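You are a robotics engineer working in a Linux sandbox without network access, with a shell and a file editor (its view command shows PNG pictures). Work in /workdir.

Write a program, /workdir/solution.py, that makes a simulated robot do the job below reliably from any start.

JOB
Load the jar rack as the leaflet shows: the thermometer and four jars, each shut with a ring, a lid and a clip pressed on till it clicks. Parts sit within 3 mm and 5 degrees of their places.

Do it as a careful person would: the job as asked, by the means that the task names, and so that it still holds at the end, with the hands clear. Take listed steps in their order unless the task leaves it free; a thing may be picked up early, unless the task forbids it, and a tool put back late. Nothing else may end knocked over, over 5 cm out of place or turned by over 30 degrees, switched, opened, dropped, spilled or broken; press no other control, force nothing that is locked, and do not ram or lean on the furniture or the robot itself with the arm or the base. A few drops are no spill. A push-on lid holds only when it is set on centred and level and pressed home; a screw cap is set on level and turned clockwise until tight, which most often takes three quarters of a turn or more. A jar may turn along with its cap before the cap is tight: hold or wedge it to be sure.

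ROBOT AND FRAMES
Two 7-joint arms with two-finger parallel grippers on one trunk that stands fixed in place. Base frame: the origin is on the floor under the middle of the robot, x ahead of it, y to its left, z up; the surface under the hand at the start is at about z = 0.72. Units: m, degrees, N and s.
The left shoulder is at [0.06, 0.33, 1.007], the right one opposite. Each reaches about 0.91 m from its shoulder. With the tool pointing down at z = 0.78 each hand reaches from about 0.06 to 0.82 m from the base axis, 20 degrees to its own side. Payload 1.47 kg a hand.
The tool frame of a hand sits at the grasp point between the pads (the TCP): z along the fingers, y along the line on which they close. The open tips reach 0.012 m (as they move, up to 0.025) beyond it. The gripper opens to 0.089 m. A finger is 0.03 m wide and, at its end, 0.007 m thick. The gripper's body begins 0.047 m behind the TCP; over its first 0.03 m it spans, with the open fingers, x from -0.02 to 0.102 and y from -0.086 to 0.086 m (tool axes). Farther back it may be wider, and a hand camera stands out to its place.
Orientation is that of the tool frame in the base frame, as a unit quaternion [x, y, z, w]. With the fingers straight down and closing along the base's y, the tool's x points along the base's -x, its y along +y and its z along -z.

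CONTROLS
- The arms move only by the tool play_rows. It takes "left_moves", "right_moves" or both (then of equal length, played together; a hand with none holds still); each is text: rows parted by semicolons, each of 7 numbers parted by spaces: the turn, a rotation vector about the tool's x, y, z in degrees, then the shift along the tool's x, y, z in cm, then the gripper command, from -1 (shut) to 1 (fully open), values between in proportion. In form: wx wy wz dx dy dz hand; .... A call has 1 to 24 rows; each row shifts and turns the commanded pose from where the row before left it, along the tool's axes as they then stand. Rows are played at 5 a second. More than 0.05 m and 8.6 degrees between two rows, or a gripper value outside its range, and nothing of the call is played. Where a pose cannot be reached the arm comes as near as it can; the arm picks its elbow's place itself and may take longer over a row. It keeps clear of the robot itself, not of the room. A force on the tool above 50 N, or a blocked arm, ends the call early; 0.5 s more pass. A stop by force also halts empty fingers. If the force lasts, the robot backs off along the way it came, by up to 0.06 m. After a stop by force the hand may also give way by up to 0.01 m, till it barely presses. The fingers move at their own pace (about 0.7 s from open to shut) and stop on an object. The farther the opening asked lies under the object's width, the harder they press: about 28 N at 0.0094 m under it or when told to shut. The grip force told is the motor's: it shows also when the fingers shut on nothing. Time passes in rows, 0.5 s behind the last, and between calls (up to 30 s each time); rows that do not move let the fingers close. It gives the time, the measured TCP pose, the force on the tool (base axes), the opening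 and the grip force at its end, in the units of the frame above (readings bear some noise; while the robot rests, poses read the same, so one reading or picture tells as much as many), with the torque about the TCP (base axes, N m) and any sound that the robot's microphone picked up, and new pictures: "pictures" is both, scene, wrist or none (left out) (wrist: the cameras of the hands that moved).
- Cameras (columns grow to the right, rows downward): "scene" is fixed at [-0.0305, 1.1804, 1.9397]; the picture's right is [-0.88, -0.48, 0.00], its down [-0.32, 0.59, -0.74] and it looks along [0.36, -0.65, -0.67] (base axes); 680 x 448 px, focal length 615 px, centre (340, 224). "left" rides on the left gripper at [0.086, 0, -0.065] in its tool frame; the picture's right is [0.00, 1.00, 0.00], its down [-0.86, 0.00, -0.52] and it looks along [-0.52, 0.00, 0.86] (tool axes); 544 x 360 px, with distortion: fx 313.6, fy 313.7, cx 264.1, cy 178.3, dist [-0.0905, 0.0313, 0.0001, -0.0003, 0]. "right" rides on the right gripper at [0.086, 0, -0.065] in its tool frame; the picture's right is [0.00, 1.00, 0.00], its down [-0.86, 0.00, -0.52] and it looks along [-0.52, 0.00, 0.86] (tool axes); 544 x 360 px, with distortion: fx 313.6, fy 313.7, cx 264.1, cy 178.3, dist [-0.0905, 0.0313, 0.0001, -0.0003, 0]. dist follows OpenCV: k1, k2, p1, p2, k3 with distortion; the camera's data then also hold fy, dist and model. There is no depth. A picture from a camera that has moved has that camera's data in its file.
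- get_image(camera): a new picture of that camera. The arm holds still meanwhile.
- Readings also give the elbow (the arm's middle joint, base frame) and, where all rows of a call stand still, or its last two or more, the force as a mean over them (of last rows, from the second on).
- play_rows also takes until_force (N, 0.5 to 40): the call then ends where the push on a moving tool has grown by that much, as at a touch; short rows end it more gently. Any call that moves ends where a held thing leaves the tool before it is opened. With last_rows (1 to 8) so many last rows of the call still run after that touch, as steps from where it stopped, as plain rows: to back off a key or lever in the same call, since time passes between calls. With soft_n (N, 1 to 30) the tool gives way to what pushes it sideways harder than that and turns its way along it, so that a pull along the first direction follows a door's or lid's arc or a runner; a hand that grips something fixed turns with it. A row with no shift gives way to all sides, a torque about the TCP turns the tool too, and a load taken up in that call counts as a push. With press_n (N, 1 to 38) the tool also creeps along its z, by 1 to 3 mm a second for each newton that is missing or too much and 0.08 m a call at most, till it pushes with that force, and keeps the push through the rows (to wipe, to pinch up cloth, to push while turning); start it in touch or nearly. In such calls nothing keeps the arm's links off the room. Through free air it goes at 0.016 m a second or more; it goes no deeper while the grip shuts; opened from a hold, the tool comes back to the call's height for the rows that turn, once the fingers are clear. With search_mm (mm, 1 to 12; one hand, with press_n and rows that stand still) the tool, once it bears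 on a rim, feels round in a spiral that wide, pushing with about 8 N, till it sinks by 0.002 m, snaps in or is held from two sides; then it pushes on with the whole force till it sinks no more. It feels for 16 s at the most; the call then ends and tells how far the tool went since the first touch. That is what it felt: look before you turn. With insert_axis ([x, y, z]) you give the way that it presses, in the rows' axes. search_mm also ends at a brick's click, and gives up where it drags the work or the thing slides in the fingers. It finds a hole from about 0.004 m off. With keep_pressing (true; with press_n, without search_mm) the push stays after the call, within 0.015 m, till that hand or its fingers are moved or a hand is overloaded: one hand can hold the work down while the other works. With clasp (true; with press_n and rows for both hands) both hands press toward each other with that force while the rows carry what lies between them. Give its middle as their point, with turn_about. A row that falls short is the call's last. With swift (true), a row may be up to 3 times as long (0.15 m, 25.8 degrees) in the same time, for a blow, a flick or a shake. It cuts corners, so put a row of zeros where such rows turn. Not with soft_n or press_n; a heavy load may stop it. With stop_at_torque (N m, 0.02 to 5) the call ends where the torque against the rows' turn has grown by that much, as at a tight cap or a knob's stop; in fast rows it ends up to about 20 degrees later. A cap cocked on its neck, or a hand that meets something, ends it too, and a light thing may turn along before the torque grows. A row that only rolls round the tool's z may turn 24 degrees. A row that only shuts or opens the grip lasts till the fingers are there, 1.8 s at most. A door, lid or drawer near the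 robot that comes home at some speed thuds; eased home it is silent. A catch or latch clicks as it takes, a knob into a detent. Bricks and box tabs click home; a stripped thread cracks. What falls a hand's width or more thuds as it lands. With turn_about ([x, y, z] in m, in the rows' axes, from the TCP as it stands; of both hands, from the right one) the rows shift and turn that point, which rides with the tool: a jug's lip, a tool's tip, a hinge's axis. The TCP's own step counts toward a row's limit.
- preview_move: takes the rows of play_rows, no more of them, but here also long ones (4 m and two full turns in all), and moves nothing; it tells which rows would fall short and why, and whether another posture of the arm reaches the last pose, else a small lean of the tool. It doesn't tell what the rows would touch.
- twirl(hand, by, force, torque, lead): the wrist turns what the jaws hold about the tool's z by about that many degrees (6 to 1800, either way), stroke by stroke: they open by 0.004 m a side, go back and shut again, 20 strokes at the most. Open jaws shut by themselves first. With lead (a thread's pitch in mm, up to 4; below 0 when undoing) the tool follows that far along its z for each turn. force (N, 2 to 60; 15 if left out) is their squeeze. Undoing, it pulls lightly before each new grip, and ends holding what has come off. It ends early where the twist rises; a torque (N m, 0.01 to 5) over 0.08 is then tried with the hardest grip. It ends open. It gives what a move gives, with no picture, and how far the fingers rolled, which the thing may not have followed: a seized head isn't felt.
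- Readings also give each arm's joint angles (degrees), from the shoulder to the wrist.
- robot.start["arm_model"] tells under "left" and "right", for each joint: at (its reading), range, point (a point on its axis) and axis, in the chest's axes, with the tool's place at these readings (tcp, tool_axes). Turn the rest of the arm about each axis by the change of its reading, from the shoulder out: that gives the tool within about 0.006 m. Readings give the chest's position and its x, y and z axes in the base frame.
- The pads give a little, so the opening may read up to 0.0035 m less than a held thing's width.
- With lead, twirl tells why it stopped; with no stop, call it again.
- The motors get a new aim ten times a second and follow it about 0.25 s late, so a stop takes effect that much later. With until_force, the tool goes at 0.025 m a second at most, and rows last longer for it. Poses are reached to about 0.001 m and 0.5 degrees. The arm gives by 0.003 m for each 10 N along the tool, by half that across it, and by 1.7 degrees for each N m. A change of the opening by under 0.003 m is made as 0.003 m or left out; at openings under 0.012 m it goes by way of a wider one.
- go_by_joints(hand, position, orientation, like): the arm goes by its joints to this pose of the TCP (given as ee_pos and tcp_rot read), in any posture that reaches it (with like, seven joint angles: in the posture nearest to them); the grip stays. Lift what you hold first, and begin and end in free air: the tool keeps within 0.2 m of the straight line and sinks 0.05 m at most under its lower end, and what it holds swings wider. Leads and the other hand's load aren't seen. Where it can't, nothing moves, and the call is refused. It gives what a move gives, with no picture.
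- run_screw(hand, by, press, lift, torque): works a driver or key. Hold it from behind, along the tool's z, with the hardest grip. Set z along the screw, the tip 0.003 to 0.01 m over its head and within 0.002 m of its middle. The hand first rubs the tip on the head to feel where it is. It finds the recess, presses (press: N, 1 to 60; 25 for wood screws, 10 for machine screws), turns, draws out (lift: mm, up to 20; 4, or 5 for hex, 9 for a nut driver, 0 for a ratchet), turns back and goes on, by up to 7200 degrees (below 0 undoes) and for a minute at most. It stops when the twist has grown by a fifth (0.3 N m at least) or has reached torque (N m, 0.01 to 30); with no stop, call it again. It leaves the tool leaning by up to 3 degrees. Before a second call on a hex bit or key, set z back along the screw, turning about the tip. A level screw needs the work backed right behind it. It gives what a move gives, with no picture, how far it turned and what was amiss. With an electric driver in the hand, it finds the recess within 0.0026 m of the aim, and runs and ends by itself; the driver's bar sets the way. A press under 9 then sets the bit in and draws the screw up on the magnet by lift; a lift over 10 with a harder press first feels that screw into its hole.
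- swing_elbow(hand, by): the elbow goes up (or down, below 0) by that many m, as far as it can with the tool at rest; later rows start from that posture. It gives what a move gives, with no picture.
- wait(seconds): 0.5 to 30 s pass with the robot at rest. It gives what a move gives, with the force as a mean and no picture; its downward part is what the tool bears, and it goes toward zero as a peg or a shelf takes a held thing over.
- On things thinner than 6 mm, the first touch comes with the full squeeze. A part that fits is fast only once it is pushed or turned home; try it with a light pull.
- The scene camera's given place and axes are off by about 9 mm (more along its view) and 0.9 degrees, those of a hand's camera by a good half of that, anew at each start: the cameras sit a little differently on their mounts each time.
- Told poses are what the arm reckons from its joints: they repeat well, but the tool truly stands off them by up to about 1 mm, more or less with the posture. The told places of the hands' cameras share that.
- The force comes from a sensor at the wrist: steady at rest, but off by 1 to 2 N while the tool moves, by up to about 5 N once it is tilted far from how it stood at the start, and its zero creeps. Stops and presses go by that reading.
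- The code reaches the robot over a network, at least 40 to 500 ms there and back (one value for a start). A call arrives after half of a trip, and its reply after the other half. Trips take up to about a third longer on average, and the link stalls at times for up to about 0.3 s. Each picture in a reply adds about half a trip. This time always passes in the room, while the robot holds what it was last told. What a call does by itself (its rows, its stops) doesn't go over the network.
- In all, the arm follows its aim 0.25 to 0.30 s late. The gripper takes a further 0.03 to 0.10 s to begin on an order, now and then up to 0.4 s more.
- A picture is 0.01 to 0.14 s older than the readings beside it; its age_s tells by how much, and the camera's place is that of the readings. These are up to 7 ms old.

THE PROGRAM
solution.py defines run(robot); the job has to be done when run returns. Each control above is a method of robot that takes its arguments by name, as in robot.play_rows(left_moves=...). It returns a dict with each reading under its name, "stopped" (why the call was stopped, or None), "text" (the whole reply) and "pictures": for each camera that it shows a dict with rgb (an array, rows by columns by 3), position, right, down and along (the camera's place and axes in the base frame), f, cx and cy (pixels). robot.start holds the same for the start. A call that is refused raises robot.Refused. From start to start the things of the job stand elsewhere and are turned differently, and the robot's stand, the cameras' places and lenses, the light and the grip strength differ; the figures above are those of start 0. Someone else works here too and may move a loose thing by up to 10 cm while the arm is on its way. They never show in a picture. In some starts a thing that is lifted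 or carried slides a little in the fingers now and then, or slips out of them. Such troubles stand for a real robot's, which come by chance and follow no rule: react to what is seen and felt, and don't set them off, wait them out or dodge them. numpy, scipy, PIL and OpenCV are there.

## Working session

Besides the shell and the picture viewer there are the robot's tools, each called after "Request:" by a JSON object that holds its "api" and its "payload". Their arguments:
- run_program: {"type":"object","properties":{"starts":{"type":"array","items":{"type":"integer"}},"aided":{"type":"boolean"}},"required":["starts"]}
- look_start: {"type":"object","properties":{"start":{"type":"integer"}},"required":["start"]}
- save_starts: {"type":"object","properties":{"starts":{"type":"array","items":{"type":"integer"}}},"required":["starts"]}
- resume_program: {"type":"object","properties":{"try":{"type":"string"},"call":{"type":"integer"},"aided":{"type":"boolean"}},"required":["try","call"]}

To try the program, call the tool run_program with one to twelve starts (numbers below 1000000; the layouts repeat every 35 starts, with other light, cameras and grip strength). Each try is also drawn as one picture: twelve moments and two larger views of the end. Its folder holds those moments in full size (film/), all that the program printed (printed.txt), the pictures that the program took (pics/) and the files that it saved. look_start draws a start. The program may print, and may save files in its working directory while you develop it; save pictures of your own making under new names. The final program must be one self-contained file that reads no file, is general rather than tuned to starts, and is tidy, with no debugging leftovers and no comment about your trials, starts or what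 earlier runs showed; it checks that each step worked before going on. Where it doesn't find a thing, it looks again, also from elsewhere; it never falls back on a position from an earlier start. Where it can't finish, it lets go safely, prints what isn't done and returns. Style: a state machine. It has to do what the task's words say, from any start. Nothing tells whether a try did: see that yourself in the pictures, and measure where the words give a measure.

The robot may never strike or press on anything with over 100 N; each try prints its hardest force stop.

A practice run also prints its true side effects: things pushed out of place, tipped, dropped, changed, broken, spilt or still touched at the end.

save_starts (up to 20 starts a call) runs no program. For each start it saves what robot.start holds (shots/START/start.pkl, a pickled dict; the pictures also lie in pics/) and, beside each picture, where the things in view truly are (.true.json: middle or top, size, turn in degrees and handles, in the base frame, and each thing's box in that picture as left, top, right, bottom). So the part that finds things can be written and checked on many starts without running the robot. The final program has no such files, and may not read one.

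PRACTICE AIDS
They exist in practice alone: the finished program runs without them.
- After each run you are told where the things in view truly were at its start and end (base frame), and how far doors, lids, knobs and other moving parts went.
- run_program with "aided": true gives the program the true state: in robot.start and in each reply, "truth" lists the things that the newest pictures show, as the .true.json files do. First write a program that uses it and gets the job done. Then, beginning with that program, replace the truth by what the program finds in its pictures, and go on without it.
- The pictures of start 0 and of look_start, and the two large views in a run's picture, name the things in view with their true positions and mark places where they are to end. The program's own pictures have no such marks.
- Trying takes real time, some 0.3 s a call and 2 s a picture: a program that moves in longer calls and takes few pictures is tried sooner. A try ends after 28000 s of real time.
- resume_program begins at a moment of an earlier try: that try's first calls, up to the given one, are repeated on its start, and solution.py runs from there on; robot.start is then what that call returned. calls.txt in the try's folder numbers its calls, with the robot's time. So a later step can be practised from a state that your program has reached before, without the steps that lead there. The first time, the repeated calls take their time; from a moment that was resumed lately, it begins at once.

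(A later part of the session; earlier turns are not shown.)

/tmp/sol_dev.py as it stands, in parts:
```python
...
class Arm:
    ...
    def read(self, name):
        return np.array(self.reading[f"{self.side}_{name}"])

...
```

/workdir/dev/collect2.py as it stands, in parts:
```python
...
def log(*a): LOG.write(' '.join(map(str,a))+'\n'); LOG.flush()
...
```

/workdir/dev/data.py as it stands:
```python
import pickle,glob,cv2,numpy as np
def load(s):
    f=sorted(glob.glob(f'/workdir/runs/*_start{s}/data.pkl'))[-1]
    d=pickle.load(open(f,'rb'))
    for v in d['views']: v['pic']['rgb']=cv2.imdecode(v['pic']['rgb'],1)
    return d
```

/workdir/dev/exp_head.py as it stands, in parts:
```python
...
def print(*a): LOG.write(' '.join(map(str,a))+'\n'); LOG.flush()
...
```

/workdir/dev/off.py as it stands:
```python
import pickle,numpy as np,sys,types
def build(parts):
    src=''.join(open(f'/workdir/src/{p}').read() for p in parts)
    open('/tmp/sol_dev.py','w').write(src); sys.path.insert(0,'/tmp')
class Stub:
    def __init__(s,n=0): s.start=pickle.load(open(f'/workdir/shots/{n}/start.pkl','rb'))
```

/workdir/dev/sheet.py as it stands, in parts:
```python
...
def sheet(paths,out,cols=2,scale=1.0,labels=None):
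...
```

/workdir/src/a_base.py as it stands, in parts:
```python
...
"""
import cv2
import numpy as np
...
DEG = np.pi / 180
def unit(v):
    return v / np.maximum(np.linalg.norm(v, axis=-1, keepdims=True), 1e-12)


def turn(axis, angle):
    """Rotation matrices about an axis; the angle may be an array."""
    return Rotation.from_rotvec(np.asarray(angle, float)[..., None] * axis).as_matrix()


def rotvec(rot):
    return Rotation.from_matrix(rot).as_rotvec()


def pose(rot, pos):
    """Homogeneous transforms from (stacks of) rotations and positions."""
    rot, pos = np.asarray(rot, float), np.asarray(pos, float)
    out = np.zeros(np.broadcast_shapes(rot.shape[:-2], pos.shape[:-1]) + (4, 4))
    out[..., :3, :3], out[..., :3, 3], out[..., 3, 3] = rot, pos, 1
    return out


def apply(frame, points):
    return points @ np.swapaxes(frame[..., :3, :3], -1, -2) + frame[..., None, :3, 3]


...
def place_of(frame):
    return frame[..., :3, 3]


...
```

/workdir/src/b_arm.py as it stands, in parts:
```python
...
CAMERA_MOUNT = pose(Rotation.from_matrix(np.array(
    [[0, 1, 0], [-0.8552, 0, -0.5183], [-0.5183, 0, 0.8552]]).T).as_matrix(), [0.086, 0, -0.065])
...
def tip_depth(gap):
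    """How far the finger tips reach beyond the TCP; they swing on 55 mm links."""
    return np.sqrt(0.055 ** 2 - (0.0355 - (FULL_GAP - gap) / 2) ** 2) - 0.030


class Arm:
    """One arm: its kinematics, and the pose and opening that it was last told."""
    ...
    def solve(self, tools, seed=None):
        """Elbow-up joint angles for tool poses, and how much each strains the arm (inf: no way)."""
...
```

View /workdir/out/a.png

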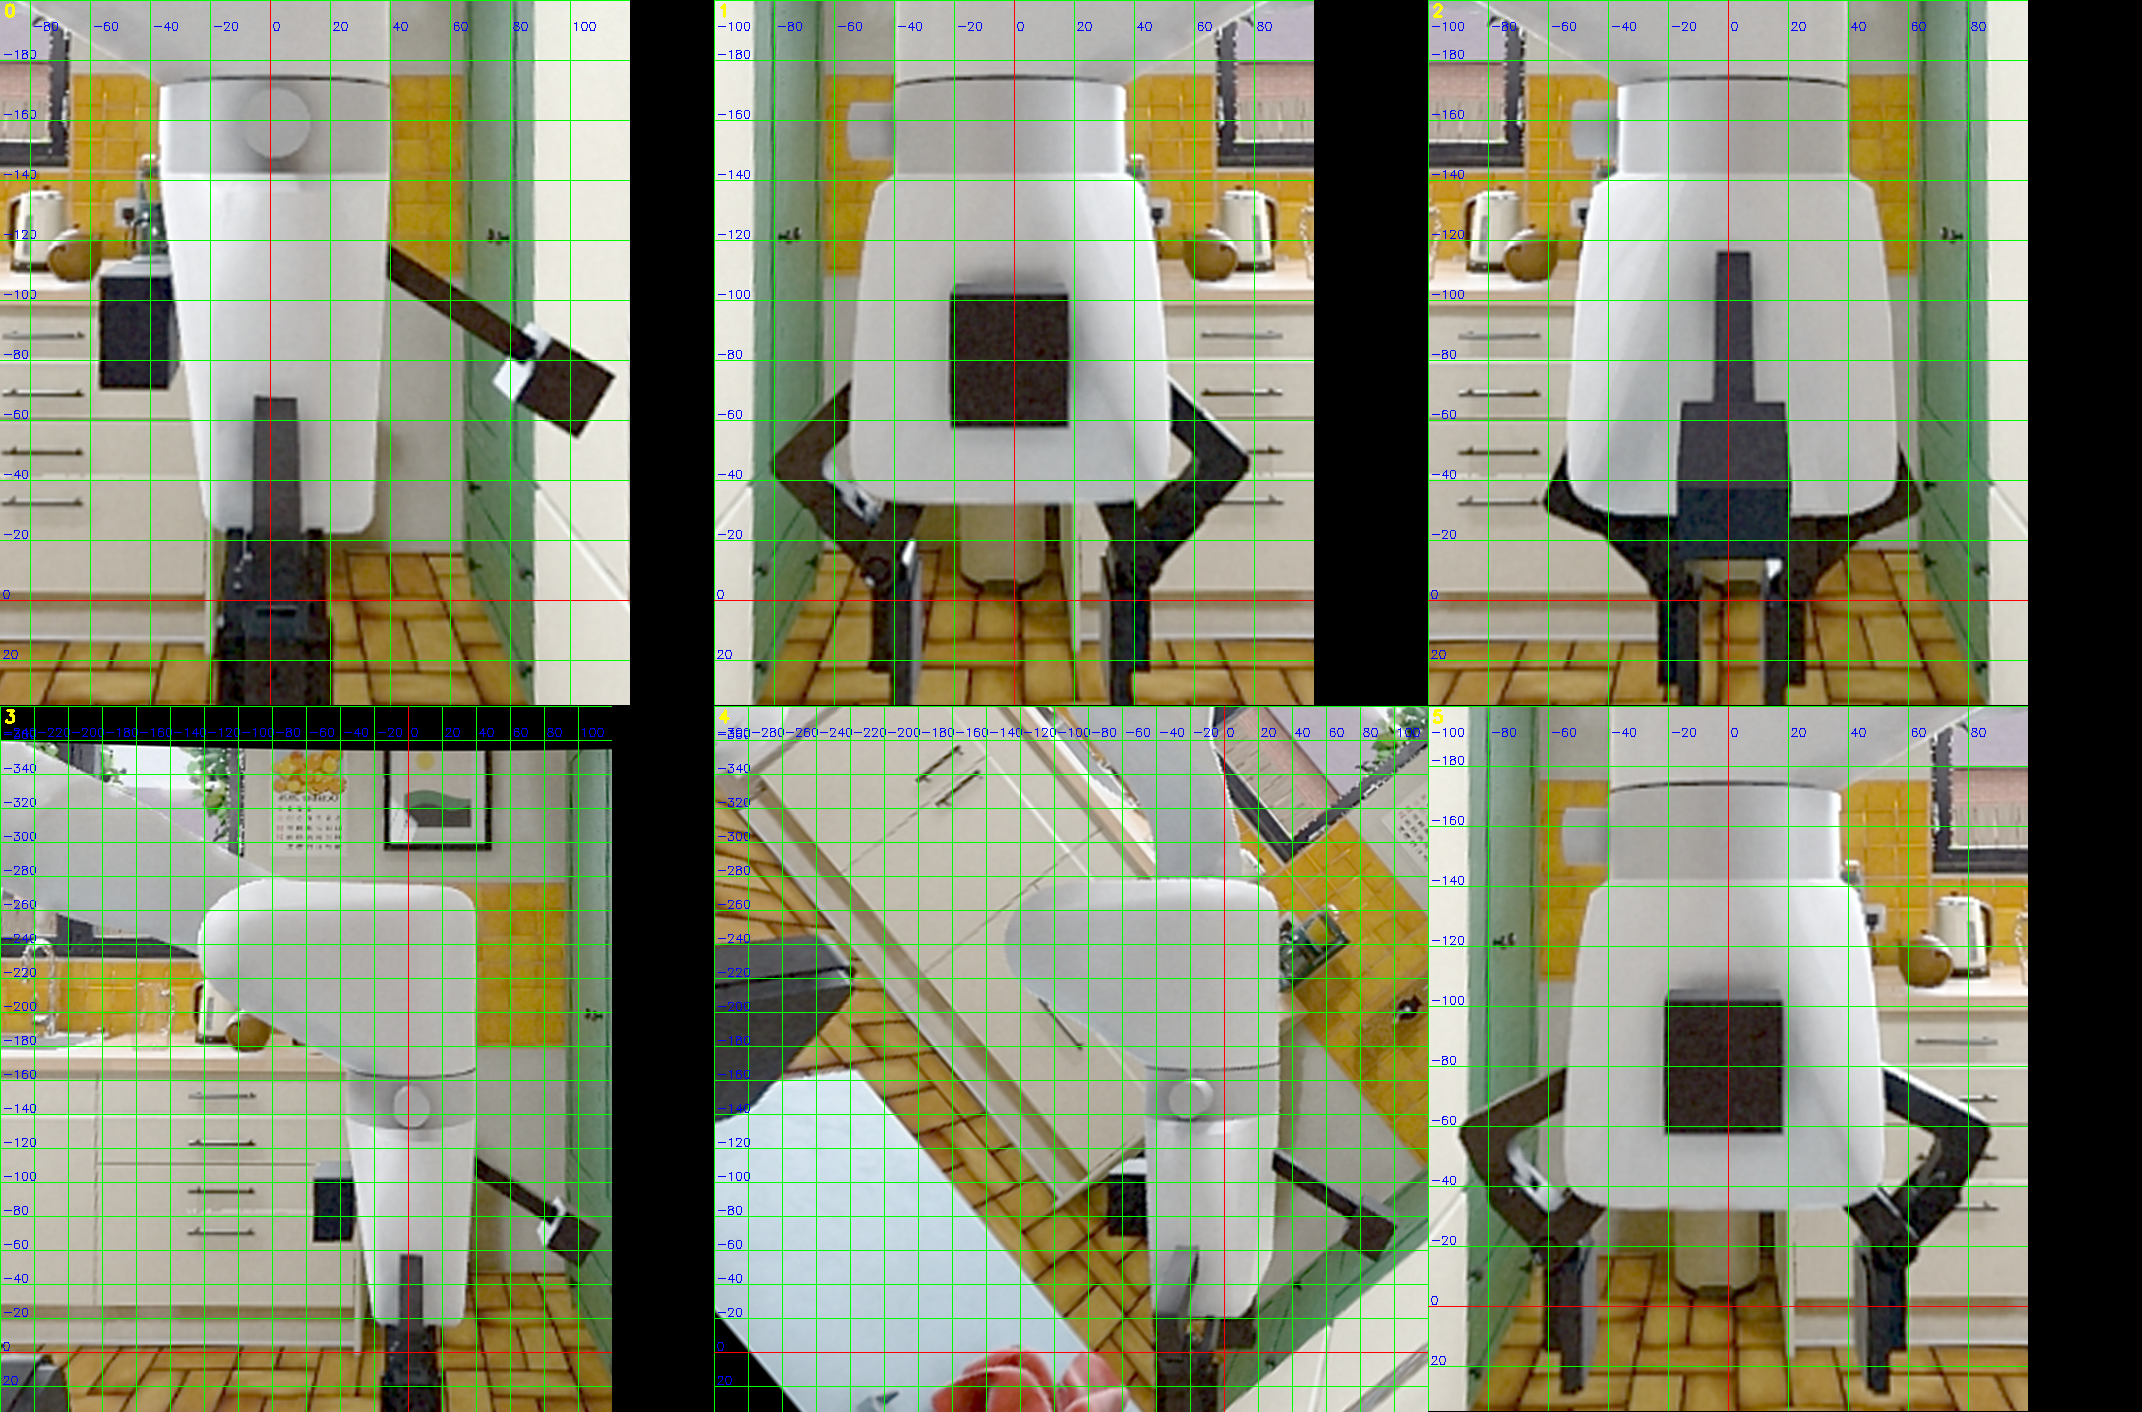

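```bash
cd /workdir && python - <<'E'
import sys; sys.path.insert(0,'dev')
from off import *; build(['a_base.py','b_arm.py']); from sol_dev import *
for s in (0,1,2,3,7,35,36,39):
    R=Stub(s)
    for side in('left','right'):
        a=Arm(R,side); p=R.start['pictures'][side]
        m=np.linalg.inv(a.measured)@pose(Rotation.from_matrix(np.c_[p['right'],p['down'],p['along']]).as_matrix(),p['position'])
        print(s,side,(place_of(m)*1000).round(1),(rotvec(CAMERA_MOUNT[:3,:3].T@m[:3,:3])/DEG).round(2),p['f'],p['cx'],p['cy'],p['dist'][:2],p['rgb'].shape, a.shoulder.round(3))
E
```

```text
0 left [ 86.5  -0.3 -64.2] [ 0.11 -0.05  0.06] 313.6 264.1 178.3 [-0.0905  0.0313] (360, 544, 3) [0.06  0.33  1.007]
0 right [ 85.8   1.  -64.6] [ 0.11 -0.02  0.05] 313.6 264.1 178.3 [-0.0905  0.0313] (360, 544, 3) [ 0.06  -0.33   1.007]
1 left [ 86.3   0.4 -64.6] [ 0.14  0.02 -0.05] 313.6 264.1 178.3 [-0.0905  0.0313] (360, 544, 3) [0.06  0.33  1.007]
1 right [ 86.2  -1.1 -64.3] [ 0.12  0.03 -0.12] 313.6 264.1 178.3 [-0.0905  0.0313] (360, 544, 3) [ 0.06  -0.33   1.007]
2 left [ 86.6  -0.  -63.9] [0.03 0.04 0.04] 313.6 264.1 178.3 [-0.0905  0.0313] (360, 544, 3) [0.06  0.33  1.007]
2 right [ 86.3   1.  -64.5] [ 0.06 -0.    0.07] 313.6 264.1 178.3 [-0.0905  0.0313] (360, 544, 3) [ 0.06  -0.33   1.007]
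3 left [ 86.4   0.4 -64.3] [0.07 0.11 0.15] 313.6 264.1 178.3 [-0.0905  0.0313] (360, 544, 3) [0.06  0.33  1.007]
3 right [ 86.2  -0.9 -64.4] [0.09 0.16 0.14] 313.6 264.1 178.3 [-0.0905  0.0313] (360, 544, 3) [ 0.06  -0.33   1.007]
7 left [ 86.7  -0.2 -64.3] [-0.03  0.02 -0.07] 313.6 264.1 178.3 [-0.0905  0.0313] (360, 544, 3) [0.06  0.33  1.007]
7 right [ 85.5   0.6 -64.5] [0.   0.07 0.04] 313.6 264.1 178.3 [-0.0905  0.0313] (360, 544, 3) [ 0.06  -0.33   1.007]
35 left [ 86.3  -0.3 -64.6] [ 0.06 -0.02  0.05] 313.6 264.1 178.3 [-0.0905  0.0313] (360, 544, 3) [0.06  0.33  1.007]
35 right [ 87.    0.3 -64.5] [0.02 0.03 0.02] 313.6 264.1 178.3 [-0.0905  0.0313] (360, 544, 3) [ 0.06  -0.33   1.007]
36 left [ 86.1  -0.1 -64.4] [ 0.14  0.   -0.01] 313.6 264.1 178.3 [-0.0905  0.0313] (360, 544, 3) [0.06  0.33  1.007]
36 right [ 86.8   0.4 -64.7] [ 0.19 -0.02 -0.06] 313.6 264.1 178.3 [-0.0905  0.0313] (360, 544, 3) [ 0.06  -0.33   1.007]
39 left [ 86.1  -0.1 -64.3] [0.15 0.08 0.04] 313.6 264.1 178.3 [-0.0905  0.0313] (360, 544, 3) [0.06  0.33  1.007]
39 right [ 86.4   0.5 -64.7] [0.19 0.14 0.09] 313.6 264.1 178.3 [-0.0905  0.0313] (360, 544, 3) [ 0.06  -0.33   1.007]
```

```bash
cd /workdir && python - <<'E'
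import sys; sys.path.insert(0,'dev')
from off import *; build(['a_base.py','b_arm.py']); from sol_dev import *
from data import *
for s in (35,36,42):
    d=load(s)
    for side in('left','right'):
        M=[]
        for v in d['views']:
            if v['side']!=side: continue
            p=v['pic']; m=np.linalg.inv(v['tool'])@pose(Rotation.from_matrix(np.c_[p['right'],p['down'],p['along']]).as_matrix(),p['position'])
            M.append(np.r_[place_of(m)*1000,rotvec(CAMERA_MOUNT[:3,:3].T@m[:3,:3])/DEG])
        M=np.array(M); print(s,side,M.mean(0).round(2),M.std(0).round(2))
        if s==35 and side=='right': print(M[:,:3].round(1).tolist())
print(p['position'],p['right'],v['tool'][:3,3])
E
```

```text
35 left [ 8.620e+01 -3.400e-01 -6.435e+01  1.100e-01  1.000e-02 -3.000e-02] [0.16 0.57 0.22 0.05 0.05 0.08]
35 right [ 8.566e+01 -3.600e-01 -6.479e+01  1.100e-01  1.000e-02 -0.000e+00] [0.47 0.27 0.33 0.06 0.06 0.06]
[[85.0, -0.4, -65.4], [85.3, -0.6, -64.5], [85.8, -0.7, -65.3], [85.5, -0.2, -65.1], [85.6, -0.4, -65.0], [85.0, -0.2, -64.6], [86.7, -0.1, -64.3], [85.8, -0.6, -64.7], [85.5, -0.1, -65.3], [85.4, -0.8, -64.7], [86.1, -0.6, -64.6], [86.3, -0.5, -64.4], [86.0, 0.1, -64.6], [86.0, -0.6, -64.5], [85.3, 0.1, -64.9], [85.3, -0.3, -64.7]]
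36 left [ 8.623e+01 -2.000e-02 -6.408e+01  5.000e-02  3.000e-02 -6.000e-02] [0.18 0.42 0.1  0.06 0.08 0.07]
36 right [ 8.562e+01 -2.200e-01 -6.492e+01  4.000e-02 -2.000e-02 -3.000e-02] [0.4  0.88 0.32 0.07 0.07 0.08]
42 left [ 8.618e+01  2.300e-01 -6.448e+01 -1.000e-02  4.000e-02 -0.000e+00] [0.36 0.32 0.31 0.06 0.09 0.04]
42 right [ 8.614e+01 -6.200e-01 -6.420e+01 -5.000e-02  3.000e-02 -1.000e-02] [0.39 0.48 0.36 0.05 0.08 0.05]
[ 0.5806 -0.4293  1.04  ] [-0.4978 -0.8669 -0.0276] [ 0.5516 -0.4105  0.9385]
```

```bash
cd /workdir && cat > src/c_view.py <<'E'


# ---------------------------------------------------------------- solids and outlines

class Block:
    """A box along its owner's axes; sizes in mm."""

    def __init__(self, x, y, z):
        self.low, self.high = np.array([x, y, z], float).T / 1000

    def slab(self, start, way, inset, axes=slice(None)):
        way = np.where(np.abs(way[..., axes]) < 1e-9, 1e-9, way[..., axes])
        a, b = (self.low[axes] + inset - start[..., axes]) / way, (self.high[axes] - inset - start[..., axes]) / way
        return np.minimum(a, b).max(-1), np.maximum(a, b).min(-1)

    def span(self, start, way, inset=0.0):
        """How far along each ray it enters and leaves the solid."""
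        return self.slab(start, way, inset)

    @property
    def corners(self):
        return np.stack(np.meshgrid(*zip(self.low, self.high)), -1).reshape(-1, 3)


class Drum(Block):
    """A cylinder along its owner's z; sizes in mm."""

    def __init__(self, radius, z, x=0, y=0):
        super().__init__((x - radius, x + radius), (y - radius, y + radius), z)
        self.radius, self.middle = radius / 1000, np.array([x, y]) / 1000

    def span(self, start, way, inset=0.0):
        off, flat = start[..., :2] - self.middle, way[..., :2]
        square = np.maximum(np.sum(flat * flat, -1), 1e-12)
        nearest = -np.sum(off * flat, -1) / square
        half = nearest ** 2 - (np.sum(off * off, -1) - (self.radius - inset) ** 2) / square
        half = np.sign(half) * np.sqrt(np.abs(half))
        enter, leave = self.slab(start, way, inset, slice(2, 3))
        return np.maximum(enter, nearest - half), np.minimum(leave, nearest + half)


def hidden(solids, points, eye):
    """Which points have one of the solids between them and the eye."""
    covered = np.zeros(points.shape[:-1], bool)
    for solid in solids:
        enter, leave = solid.span(points, eye - points, 0.0004)
        covered |= np.minimum(leave, 1) > np.maximum(enter, 0)
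    return covered


def circle(radius, z, x=0, y=0, count=36):
    """Edge samples as rows of a point (given in mm) and a tangent."""
    angle = (np.arange(count) + 0.5) * 2 * np.pi / count
    cos, sin, zero = np.cos(angle), np.sin(angle), 0 * angle
    return np.c_[np.c_[x + radius * cos, y + radius * sin, z + zero] / 1000, -sin, cos, zero]


def path(*corners, step=4.0):
    rows = []
    for a, b in zip(np.array(corners[:-1], float), np.array(corners[1:], float)):
        count = max(1, round(np.linalg.norm(b - a) / step))
        part = (np.arange(count)[:, None] + 0.5) / count
        rows.append(np.c_[(a + part * (b - a)) / 1000, np.tile(unit(b - a), (count, 1))])
    return np.concatenate(rows)


def rectangle(x, y, z, step=4.0):
    return path(*[(x[i], y[j], z) for i, j in ((0, 0), (1, 0), (1, 1), (0, 1), (0, 0))], step=step)


class Shape:
    """Solids, the edges that show well, and flanks (radius, heights) that show against the background."""

    def __init__(self, solids, edges, flanks=()):
        self.solids, self.edges = solids, np.concatenate(edges)
        self.flanks = np.array([(side * radius, z) for radius, heights in flanks for z in heights
                                for side in (-1, 1)]).reshape(-1, 2) / 1000
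        self.corners = np.concatenate([solid.corners for solid in solids])
        self.size = np.linalg.norm(self.corners, axis=1).max()

    def outline(self, frames, eye):
        """Edge points and tangents in the base frame, and which of them face the eye."""
        rot = frames[..., :3, :3]
        eye = (eye - place_of(frames))[..., None, :] @ rot
        rows = np.broadcast_to(self.edges, frames.shape[:-2] + self.edges.shape)
        if len(self.flanks):
            radius, height = self.flanks.T[..., None]
            toward = unit(eye * [1, 1, 0])
            cos = np.minimum(np.abs(radius) / np.linalg.norm(eye[..., :2], axis=-1, keepdims=True), 1)
            points = (np.abs(radius) * cos * toward + radius * np.sqrt(1 - cos ** 2) * np.cross(Z, toward)
                      + height * Z)
            rows = np.concatenate([rows, np.concatenate([points, 0 * points + Z], -1)], -2)
        shown = ~hidden(self.solids, rows[..., :3], eye)
        return apply(frames, rows[..., :3]), rows[..., 3:] @ np.swapaxes(rot, -1, -2), shown


def finger_solids(gap):
    half, tip = 500 * gap, 1000 * tip_depth(gap)
    return [Block((-15, 15), sorted((side * half, side * (half + thick))), (tip - far, tip - near))
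            for side in (-1, 1) for thick, near, far in ((7, 0, 13), (13, 13, 32), (25, 32, 60))]


# ---------------------------------------------------------------- pictures

class Lens:
    """What is learnt about a hand camera: where it truly sits, and how it renders the table's colour."""

    def __init__(self):
        self.mount = CAMERA_MOUNT.copy()
        self.table = None


class View:
    """One picture of a hand camera."""

    def __init__(self, picture, lens, gap):
        self.rgb, self.lens, self.gap = picture["rgb"], lens, gap
        axes = Rotation.from_matrix(np.c_[picture["right"], picture["down"], picture["along"]]).as_matrix()
        self.tool = pose(axes, picture["position"]) @ np.linalg.inv(CAMERA_MOUNT)
        self.focal = np.array([picture["f"], picture["fy"]])
        self.centre = np.array([picture["cx"], picture["cy"]])
        self.dist = np.array(picture["dist"])
        self.last = np.array(self.rgb.shape[1::-1]) - 1
        grain = np.median(np.abs(cv2.Laplacian(self.rgb[..., 1].astype(np.float32), -1)))
        smooth = cv2.GaussianBlur(self.rgb.astype(np.float32), (0, 0), np.clip(0.5 + 0.03 * grain, 0.6, 0.9))
        self.level = np.log(smooth + 0.3 * np.median(smooth))
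        self.free = np.ones(self.rgb.shape[:2], np.float32)
        self.cover(finger_solids(gap), self.tool, 0.0012)

    @property
    def camera(self):
        return self.tool @ self.lens.mount

    @property
    def eye(self):
        return place_of(self.camera)

    def project(self, points):
        camera = self.camera
        local = (points - place_of(camera)) @ camera[:3, :3]
        flat = local[..., :2] / np.maximum(local[..., 2:], 1e-4)
        k1, k2, p1, p2, k3 = self.dist
        square = np.minimum(np.sum(flat * flat, -1, keepdims=True), 2)
        skew = 2 * flat * (flat @ [p2, p1])[..., None] + square * [p2, p1]
        return (flat * (1 + square * (k1 + square * (k2 + square * k3))) + skew) * self.focal + self.centre

    def cover(self, solids, frame, margin):
        """Marks the pixels behind these solids as telling nothing."""
        for solid in solids:
            corners = solid.corners + margin * np.sign(solid.corners - solid.corners.mean(0))
            pixels = np.clip(self.project(apply(frame, corners)), -2000, 2000)
            cv2.fillConvexPoly(self.free, cv2.convexHull(pixels.round().astype(np.int32)), 0)

    def sample(self, image, pixels):
        """The image's values at pixel places; zero outside."""
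        flat = pixels.reshape(-1, 2).astype(np.float32)
        rows = np.resize(flat, (-(-len(flat) // 1024), min(len(flat), 1024), 2))
        values = cv2.remap(image, rows, None, cv2.INTER_LINEAR).reshape((-1,) + image.shape[2:])
        return values[:len(flat)].reshape(pixels.shape[:-1] + image.shape[2:])

    def sees(self, pixels):
        return (self.sample(self.free, pixels) > 0.99) & np.all((pixels > 3) & (pixels < self.last - 3), -1)

    def normals(self, points, tangents):
        pixels = self.project(points)
        return pixels, unit(self.project(points + 1e-4 * tangents) - pixels)[..., ::-1] * [1, -1]

    @cached_property
    def grain(self):
        """Edge directions as doubled angles, of length 1 on a clear edge."""
        gx, gy = (cv2.Sobel(self.level, -1, *order, scale=1 / 8) for order in ((1, 0), (0, 1)))
        xx, yy, xy = (np.sum(a * b, -1) for a, b in ((gx, gx), (gy, gy), (gx, gy)))
        return np.dstack([xx - yy, 2 * xy]) / (xx + yy + 0.05 ** 2)[..., None]

    def edges(self, points, tangents, reach):
        """For each sample the offset in pixels to the edge next to it, its clearness, and pixels per metre."""
        pixels, normal = self.normals(points, tangents)
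        steps = np.arange(-reach - 1, reach + 1.01, 0.5)
        line = pixels[:, None] + steps[:, None] * normal[:, None]
        profile = np.stack([self.sample(self.level, line + along * normal[:, None, ::-1] * [1, -1])
                            for along in (-1, 0, 1)])
        across = np.linalg.norm(profile.mean(0)[:, 2:] - profile.mean(0)[:, :-2], axis=-1)
        along = np.linalg.norm(profile[2] - profile[0], axis=-1)[:, 2:-2] / 2
        before, here, after = across[:, :-2], across[:, 1:-1], across[:, 2:]
        clear = np.clip(here - 1.5 * along, 0, None) * (here > before) * (here >= after)
        clear = clear ** 2 / (clear ** 2 + 0.045 ** 2)
        offset = steps[2:-2] + 0.25 * (before - after) / np.minimum(before - 2 * here + after, -1e-9)
        best = np.arange(len(points)), np.argmax(clear * np.exp(-(steps[2:-2] / reach) ** 2), 1)
        slope = np.stack([np.sum((self.project(points + 1e-4 * axis) - pixels) * normal, -1)
                          for axis in (X, Y, Z)], -1) / 1e-4
        return np.clip(offset[best], -reach, reach), clear[best], slope
E
sed -i 's/^import cv2$/from functools import cached_property\n\nimport cv2/; /^from scipy.optimize import least_squares$/d' src/a_base.py
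cat > dev/meas.py <<'E'
# dimension-measuring bundle (dev only)
import sys,os; sys.path.insert(0,'/workdir/dev')
from off import *; build(['a_base.py','b_arm.py','c_view.py']); from sol_dev import *
from data import load; from sheet import sheet
np.set_printoptions(precision=2,suppress=True,linewidth=170)
if os.path.exists('/workdir/out/a.png'): os.remove('/workdir/out/a.png')
def views(s,usetool=False):
    d=load(s); L={'left':Lens(),'right':Lens()}; V=[]
    for v in d['views']:
        w=View(v['pic'],L[v['side']],v['gap']); w.tag=v['tag']; w.side=v['side']; w.told=v['tool']; w.pictool=w.tool.copy()
        if usetool: w.tool=v['tool']
        V.append(w)
    return V,L,d['truth']
def bundle(V,model,x0,sig,reaches,mask=True,verbose=True):
    """model(x,i,v)->P,T,shown (may set lens)."""
    x=np.array(x0,float); sig=np.array(sig,float)
    for reach in reaches:
        J=[];r=[];w=[]
        for i,v in enumerate(V):
            P,T,sh=model(x,i,v); u,n=v.normals(P,T)
            sh=sh&(v.sees(u) if (mask(v) if callable(mask) else mask) else np.all((u>3)&(u<v.last-3),-1))
            if sh.sum()==0: continue
            off,c,_=v.edges(P[sh],T[sh],reach); u=u[sh];n=n[sh]; cols=[]
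            for k in range(len(x)):
                y=x.copy(); y[k]+=sig[k]*1e-2; cols.append(((v.project(model(y,i,v)[0][sh])-u)*n).sum(1)/1e-2)
            J.append(np.array(cols).T); r.append(off); w.append(c)
        J=np.concatenate(J);r=np.concatenate(r);w=np.concatenate(w); d=np.zeros(len(x)); pr=(x-x0)/sig; sc=max(0.35,reach/4)
        for _ in range(6):
            W=w/(1+((r-J@d)/sc)**2)/0.5**2; d=np.linalg.solve((J.T*W)@J+np.eye(len(x)),(J.T*W)@r-pr)
        x=x+d*sig
    for i,v in enumerate(V): model(x,i,v)
    e=(r-J@d)[w>.5]
    if verbose: print('  n',len(e),'of',len(w),'mad %.2f'%(1.48*np.median(np.abs(e))))
    return x
def mount(c): return pose(turn(np.array(c[3:6])*DEG,1.)@CAMERA_MOUNT[:3,:3],place_of(CAMERA_MOUNT)+np.array(c[:3])/1000)
def crop(v,c,half,P=None,size=380,gamma=0.8):
    u=v.project(c); h=half*314/np.linalg.norm(v.eye-c); k=size/2/h
    M=np.array([[k,0,size/2-k*u[0]],[0,k,size/2-k*u[1]]]); im=cv2.warpAffine((255*(v.rgb[...,::-1]/255.)**gamma).astype(np.uint8),M,(size,size),flags=cv2.INTER_CUBIC)
    if P is not None:
        for p in v.project(P)@M[:,:2].T+M[:,2]:
            if np.abs(p).max()<3000: cv2.circle(im,tuple((p*16).round().astype(int)),18,(0,255,0),-1,cv2.LINE_AA,4)
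    return im
E
cat > dev/m2.py <<'E'
from meas import *
out={}
for s in map(int,sys.argv[1:]):
  for usetool in (False,True):
    V,L,T=views(s,usetool); rk=[t for t in T if 'rack' in t['name']][0]; c=np.array(rk['centre'])*1000
    W=[v for v in V if v.tag in('rack','high')]
    def model(x,i,v):
        v.lens.mount=mount(x[:6] if v.side=='left' else x[6:12]); cx,cy,yaw,a,ro,zc,rt,zt,rd,zd=x[12:]
        E=[circle(rd,zd,count=60),circle(rt,zt,count=16)]+[circle(ro,zc,a*i,a*j,24) for i in(-1,1) for j in(-1,1)]
        return Shape([Drum(1,(0,1))],E).outline(pose(turn(Z,yaw*DEG),[cx/1000,cy/1000,0]),v.eye)
    x0=np.r_[np.zeros(12),c[:2],rk['yaw'],43,28.5,747,7.6,782,97,724]
    x=bundle(W,model,x0,np.r_[[4,4,4,.5,.5,.5]*2,.3,.3,.3,.3,1,2,.5,1,.3,2],[12,10,8,6,4,3,2,2,1.5,1.5])
    print(s,usetool,x[:6],x[6:12],x[12:]-np.r_[x0[12:15],np.zeros(7)])
E
cd dev && python m2.py 35 36 42 47
```

```text
  n 1833 of 2033 mad 0.53
35 False [ 2.29  1.72  3.02 -0.05  0.71  0.09] [-1.65  1.84 -1.73 -0.06 -0.2  -0.43] [ -0.03  -0.25  -0.44  42.97  25.39 744.81   7.15 779.52  96.95 728.43]
  n 1776 of 2033 mad 0.74
35 True [ 3.87  0.95 -0.98 -0.2   0.95  0.14] [-1.59  0.38 -5.34 -0.03  0.07 -0.68] [ -0.24  -0.22  -0.48  42.51  26.74 747.41   7.37 782.65  97.2  732.05]
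  n 1738 of 1963 mad 0.62
36 False [ 7.36  1.1  -2.01 -0.38  0.43  0.11] [ 2.12  1.11 -7.68 -0.28  0.33 -0.55] [ -0.08   0.4    0.3   43.18  27.33 747.86   8.66 783.35  96.88 728.77]
  n 1753 of 1963 mad 0.57
36 True [ 7.35  0.69  0.55 -0.44  0.42  0.06] [-0.04  2.4  -1.99 -0.16  0.12 -0.2 ] [  0.19   0.29   0.19  43.17  27.13 746.73   7.44 777.77  97.1  727.03]
  n 1846 of 2064 mad 0.62
42 False [ 6.85  4.18 -7.49  0.27  0.15  0.15] [-2.17 -0.73  3.19 -0.31  0.06  0.06] [ -0.15   0.1    0.39  43.11  27.88 745.51   7.03 780.51  96.98 728.69]
  n 1839 of 2064 mad 0.59
42 True [ 8.03  2.65 -6.94 -0.03  0.07 -0.  ] [-2.35 -0.88  3.67 -0.23  0.18 -0.06] [  0.39   0.29   0.45  43.29  27.96 745.54   7.01 781.69  96.74 730.06]
  n 1571 of 2013 mad 0.68
47 False [-6.07  0.07  0.06  0.42 -0.06  0.26] [-2.98 -2.7   0.51  0.09 -0.36 -0.33] [  0.89  -0.09   0.28  43.15  27.68 749.36   8.32 779.89  96.82 730.21]
  n 1648 of 2015 mad 0.83
47 True [-4.61 -1.96  0.42  0.18 -0.15  0.11] [-3.27 -1.53  0.97  0.44 -0.28 -0.45] [  0.5   -0.23   0.25  43.21  26.99 752.01   7.27 780.84  96.88 732.69]
```

```bash
cd /workdir/dev && cat > m3.py <<'E'
from meas import *
ims=[]
for s in (36,47):
    V,L,T=views(s); c=np.array([t for t in T if 'rack' in t['name']][0]['centre'])
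    ims+=[crop(V[5],c*[1,1,0]+[0,0,.735],.105,size=600)]
    v=V[4]; ims+=[crop(v,apply(v.tool,np.array([[0,0,0.008]]))[0],.04,size=600,gamma=.5)]
    v=V[3]; ims+=[crop(v,apply(v.tool,np.array([[0,0.045,0.0]]))[0],.03,size=600,gamma=.5)]
sheet(ims,'../out/a.png',3)
E
python m3.py
```

```text
(no output)
```

View /workdir/out/a.png

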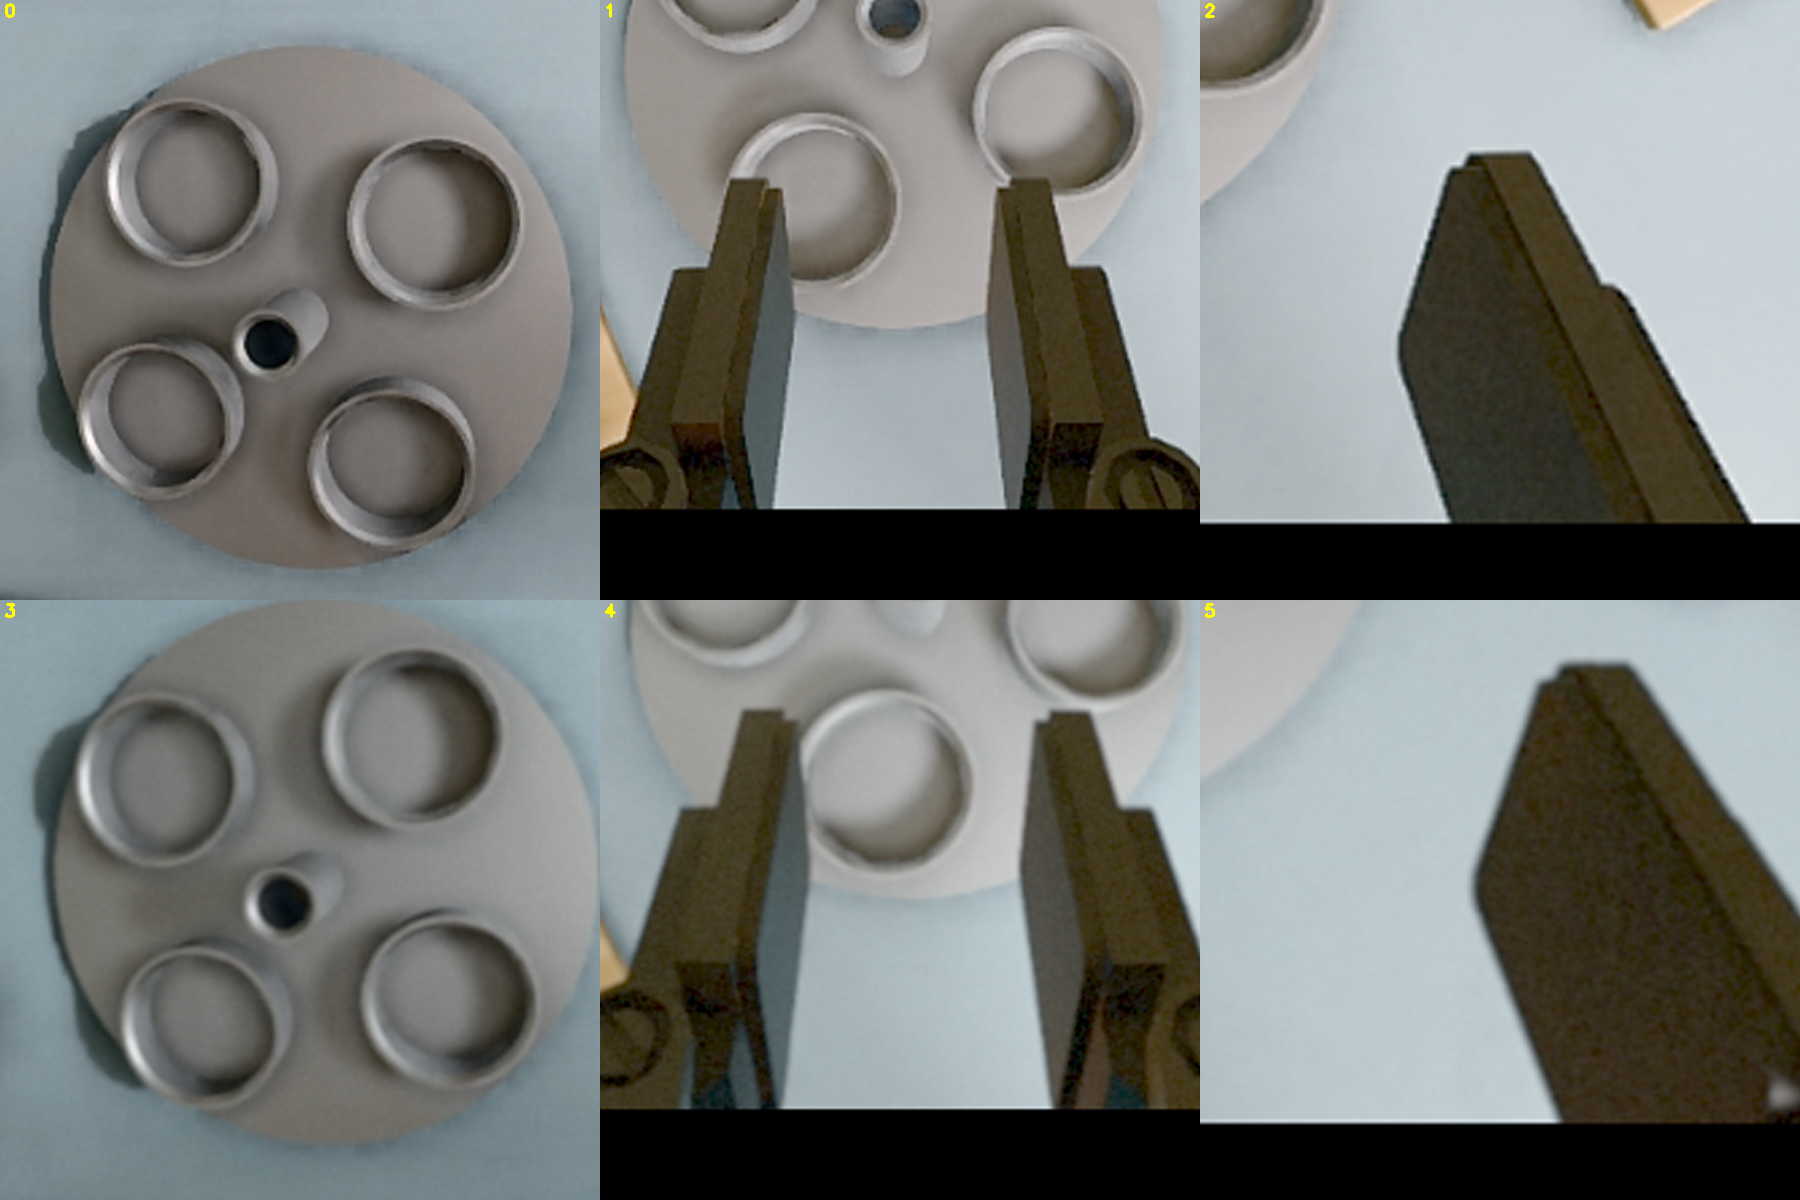

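```bash
cd /workdir && python - <<'E'
s=open('src/c_view.py').read()
s=s.replace("""        smooth = cv2.GaussianBlur(self.rgb.astype(np.float32), (0, 0), np.clip(0.5 + 0.03 * grain, 0.6, 0.9))
        self.level = np.log(smooth + 0.3 * np.median(smooth))
""","""        self.smooth = cv2.GaussianBlur(self.rgb.astype(np.float32), (0, 0), np.clip(0.5 + 0.03 * grain, 0.6, 0.9))
        self.light = cv2.GaussianBlur(self.smooth.mean(-1), (0, 0), 2) + 0.3 * np.median(self.smooth)
""")
s=s.replace("gx, gy = (cv2.Sobel(self.level, -1, *order, scale=1 / 8) for order in ((1, 0), (0, 1)))","gx, gy = (cv2.Sobel(self.smooth, -1, *order, scale=1 / 8) for order in ((1, 0), (0, 1)))")
s=s.replace("(xx + yy + 0.05 ** 2)[..., None]","(xx + yy + (0.05 * self.light) ** 2)[..., None]")
s=s.replace("self.sample(self.level, line + along","self.sample(self.smooth, line + along")
s=s.replace("clear = clear ** 2 / (clear ** 2 + 0.045 ** 2)","clear = clear ** 2 / (clear ** 2 + (0.045 * self.sample(self.light, pixels)[:, None]) ** 2 + 1e-6)")
open('src/c_view.py','w').write(s)
E
cd dev; cat > m4.py <<'E'
from meas import *
def fingers(gap,a,b,c,d,e):
    t=1000*tip_depth(gap); E=[]
    for s in(-1,1):
        y=s*(500*gap+e); o=s*(500*gap+c)
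        E+=[path((-11,y,t-a),(11,y,t-a),step=2),path((-b,y,t-4),(-b,y,t-26),step=2),path((15,o,t-1),(15,o,t-11),step=1.5),path((15,s*(500*gap+3),t-d),(15,s*(500*gap+6),t-d),step=.75)]
    return np.concatenate(E)
res={}
for s in map(int,sys.argv[1:]):
    V,L,T=views(s); rk=[t for t in T if 'rack' in t['name']][0]; c=np.array(rk['centre'])*1000
    rings=np.array([t['centre'] for t in T if 'rubber' in t['name']])*1000
    W=list(V); F=[v for i,v in enumerate(V) if v.tag=='fingers' or V[min(i+1,len(V)-1)].tag=='fingers']
    import copy; F=[copy.copy(v) for v in F]
    for v in F: v.tag='F'
    def model(x,i,v):
        v.lens.mount=mount(x[:6] if v.side=='left' else x[6:12]); cx,cy,rt,zt,rd,zd,ro,ri,zr=x[12:21]; rp=rings[:,:2]+x[21:23]
        if v.tag=='F':
            E=fingers(v.gap,*x[23:28]); return apply(v.tool,E[:,:3]),E[:,3:]@v.tool[:3,:3].T,np.ones(len(E),bool)
        E=[circle(rd,zd,cx,cy,count=60),circle(rt,zt,cx,cy,count=16)]+[circle(r,zr,*p,20) for p in rp for r in(ro,ri)]
        E=np.concatenate(E); return E[:,:3],E[:,3:],np.ones(len(E),bool)
    x0=np.r_[np.zeros(12),c[:2],7.6,782,97,726,26.7,20,742,0,0,1,14,7,0,0]
    sig=np.r_[[4,4,4,.5,.5,.5]*2,.3,.3,.5,1,.3,3,.5,1,.3,.3,.3,.5,.5,.3,.2,.2]
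    x=bundle(F,model,x0,np.r_[sig[:12],sig[12:]*.01],[16,12,8,4],mask=False,verbose=False)
    x00=x0.copy(); x0[:12]=x[:12]
    x=bundle(W+F,model,x0,sig,[6,5,4,3,2,2,1.5,1.5],mask=lambda v:v.tag!='F')
    print(s,x0[:12]);print('  ',x[:12]); print('  ',x[12:14]-x0[12:14],x[14:]); res[s]=x
pickle.dump(res,open('cal_m4.pkl','wb'))
E
python m4.py 35 36 42 47 55 60
```

```text
  n 2182 of 2382 mad 0.27
35 [ 4.76  0.86  5.31 -0.05 -0.55  0.12  0.02  1.79  1.6  -0.04 -1.61 -0.41]
   [ 2.6   0.63  3.01 -0.14  0.72  0.06 -1.65  1.84 -0.94 -0.09 -0.23 -0.35]
   [0.35 0.  ] [  7.62 779.17  96.95 728.13  27.05  20.83 741.19   0.47  -0.3    0.76  14.72   7.41   0.87   0.12]
  n 2188 of 2419 mad 0.30
36 [ 9.13  1.21  1.16 -0.24 -0.49  0.    3.43  1.84  0.06 -0.07 -1.31 -0.25]
   [ 7.    1.09 -0.94 -0.3   0.39 -0.02  1.49  1.96 -1.56 -0.55 -0.3   0.11]
   [-0.46 -0.02] [  7.7  779.09  96.92 727.9   27.04  20.82 741.11   0.    -0.41   1.44  14.85   7.12   0.31  -0.05]
  n 3149 of 3366 mad 0.30
42 [ 9.06  3.03 -5.29  0.03 -0.86  0.21  0.16 -1.33  5.75 -0.38 -0.82  0.  ]
   [ 6.65  3.27 -8.45  0.03  0.23  0.32 -1.66 -1.25  3.12 -0.37 -0.    0.03]
   [0.08 0.47] [  7.51 780.12  97.06 728.7   27.11  20.7  741.68  -0.29   0.75   2.16  14.96   7.07   0.06  -0.02]
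  n 2193 of 2439 mad 0.37
47 [-5.79 -1.75  3.91  0.21 -0.15 -0.04 -4.58 -2.53  5.04  0.18 -0.42 -0.34]
   [-6.5  -1.37  3.73  0.29 -0.2   0.12 -5.14 -2.5   4.72  0.09 -0.3  -0.26]
   [ 0.11 -0.39] [  7.39 779.61  97.12 728.04  27.15  20.74 741.32   0.27  -0.2    1.07  14.43   7.02   0.99  -0.05]
  n 2177 of 2511 mad 0.49
55 [ 2.63  0.75  0.18  0.11 -1.03  0.09 -2.6   1.   11.93  0.52 -1.04  0.05]
   [ 1.64  0.37 -1.88 -0.02 -0.2  -0.01 -4.63  0.29 10.71  0.79 -0.39 -0.7 ]
   [-0.24  0.26] [  8.32 780.52  96.79 728.37  27.07  20.65 741.13  -0.02  -0.5    0.82  14.49   7.21   1.09   0.16]
  n 1995 of 2223 mad 0.35
60 [-7.33  4.16  6.58  0.11 -0.01  2.    4.51 -2.88 -9.52 -0.25 -0.61  0.57]
   [-14.25  -0.81  15.65  -0.23  -0.2    0.12   4.28  -2.9  -11.29  -0.38  -0.27   0.68]
   [0.5  0.13] [  7.72 779.87  96.99 728.96  27.1   20.73 741.98   0.46   0.04   2.01  13.83   7.4    1.09  -0.03]
```

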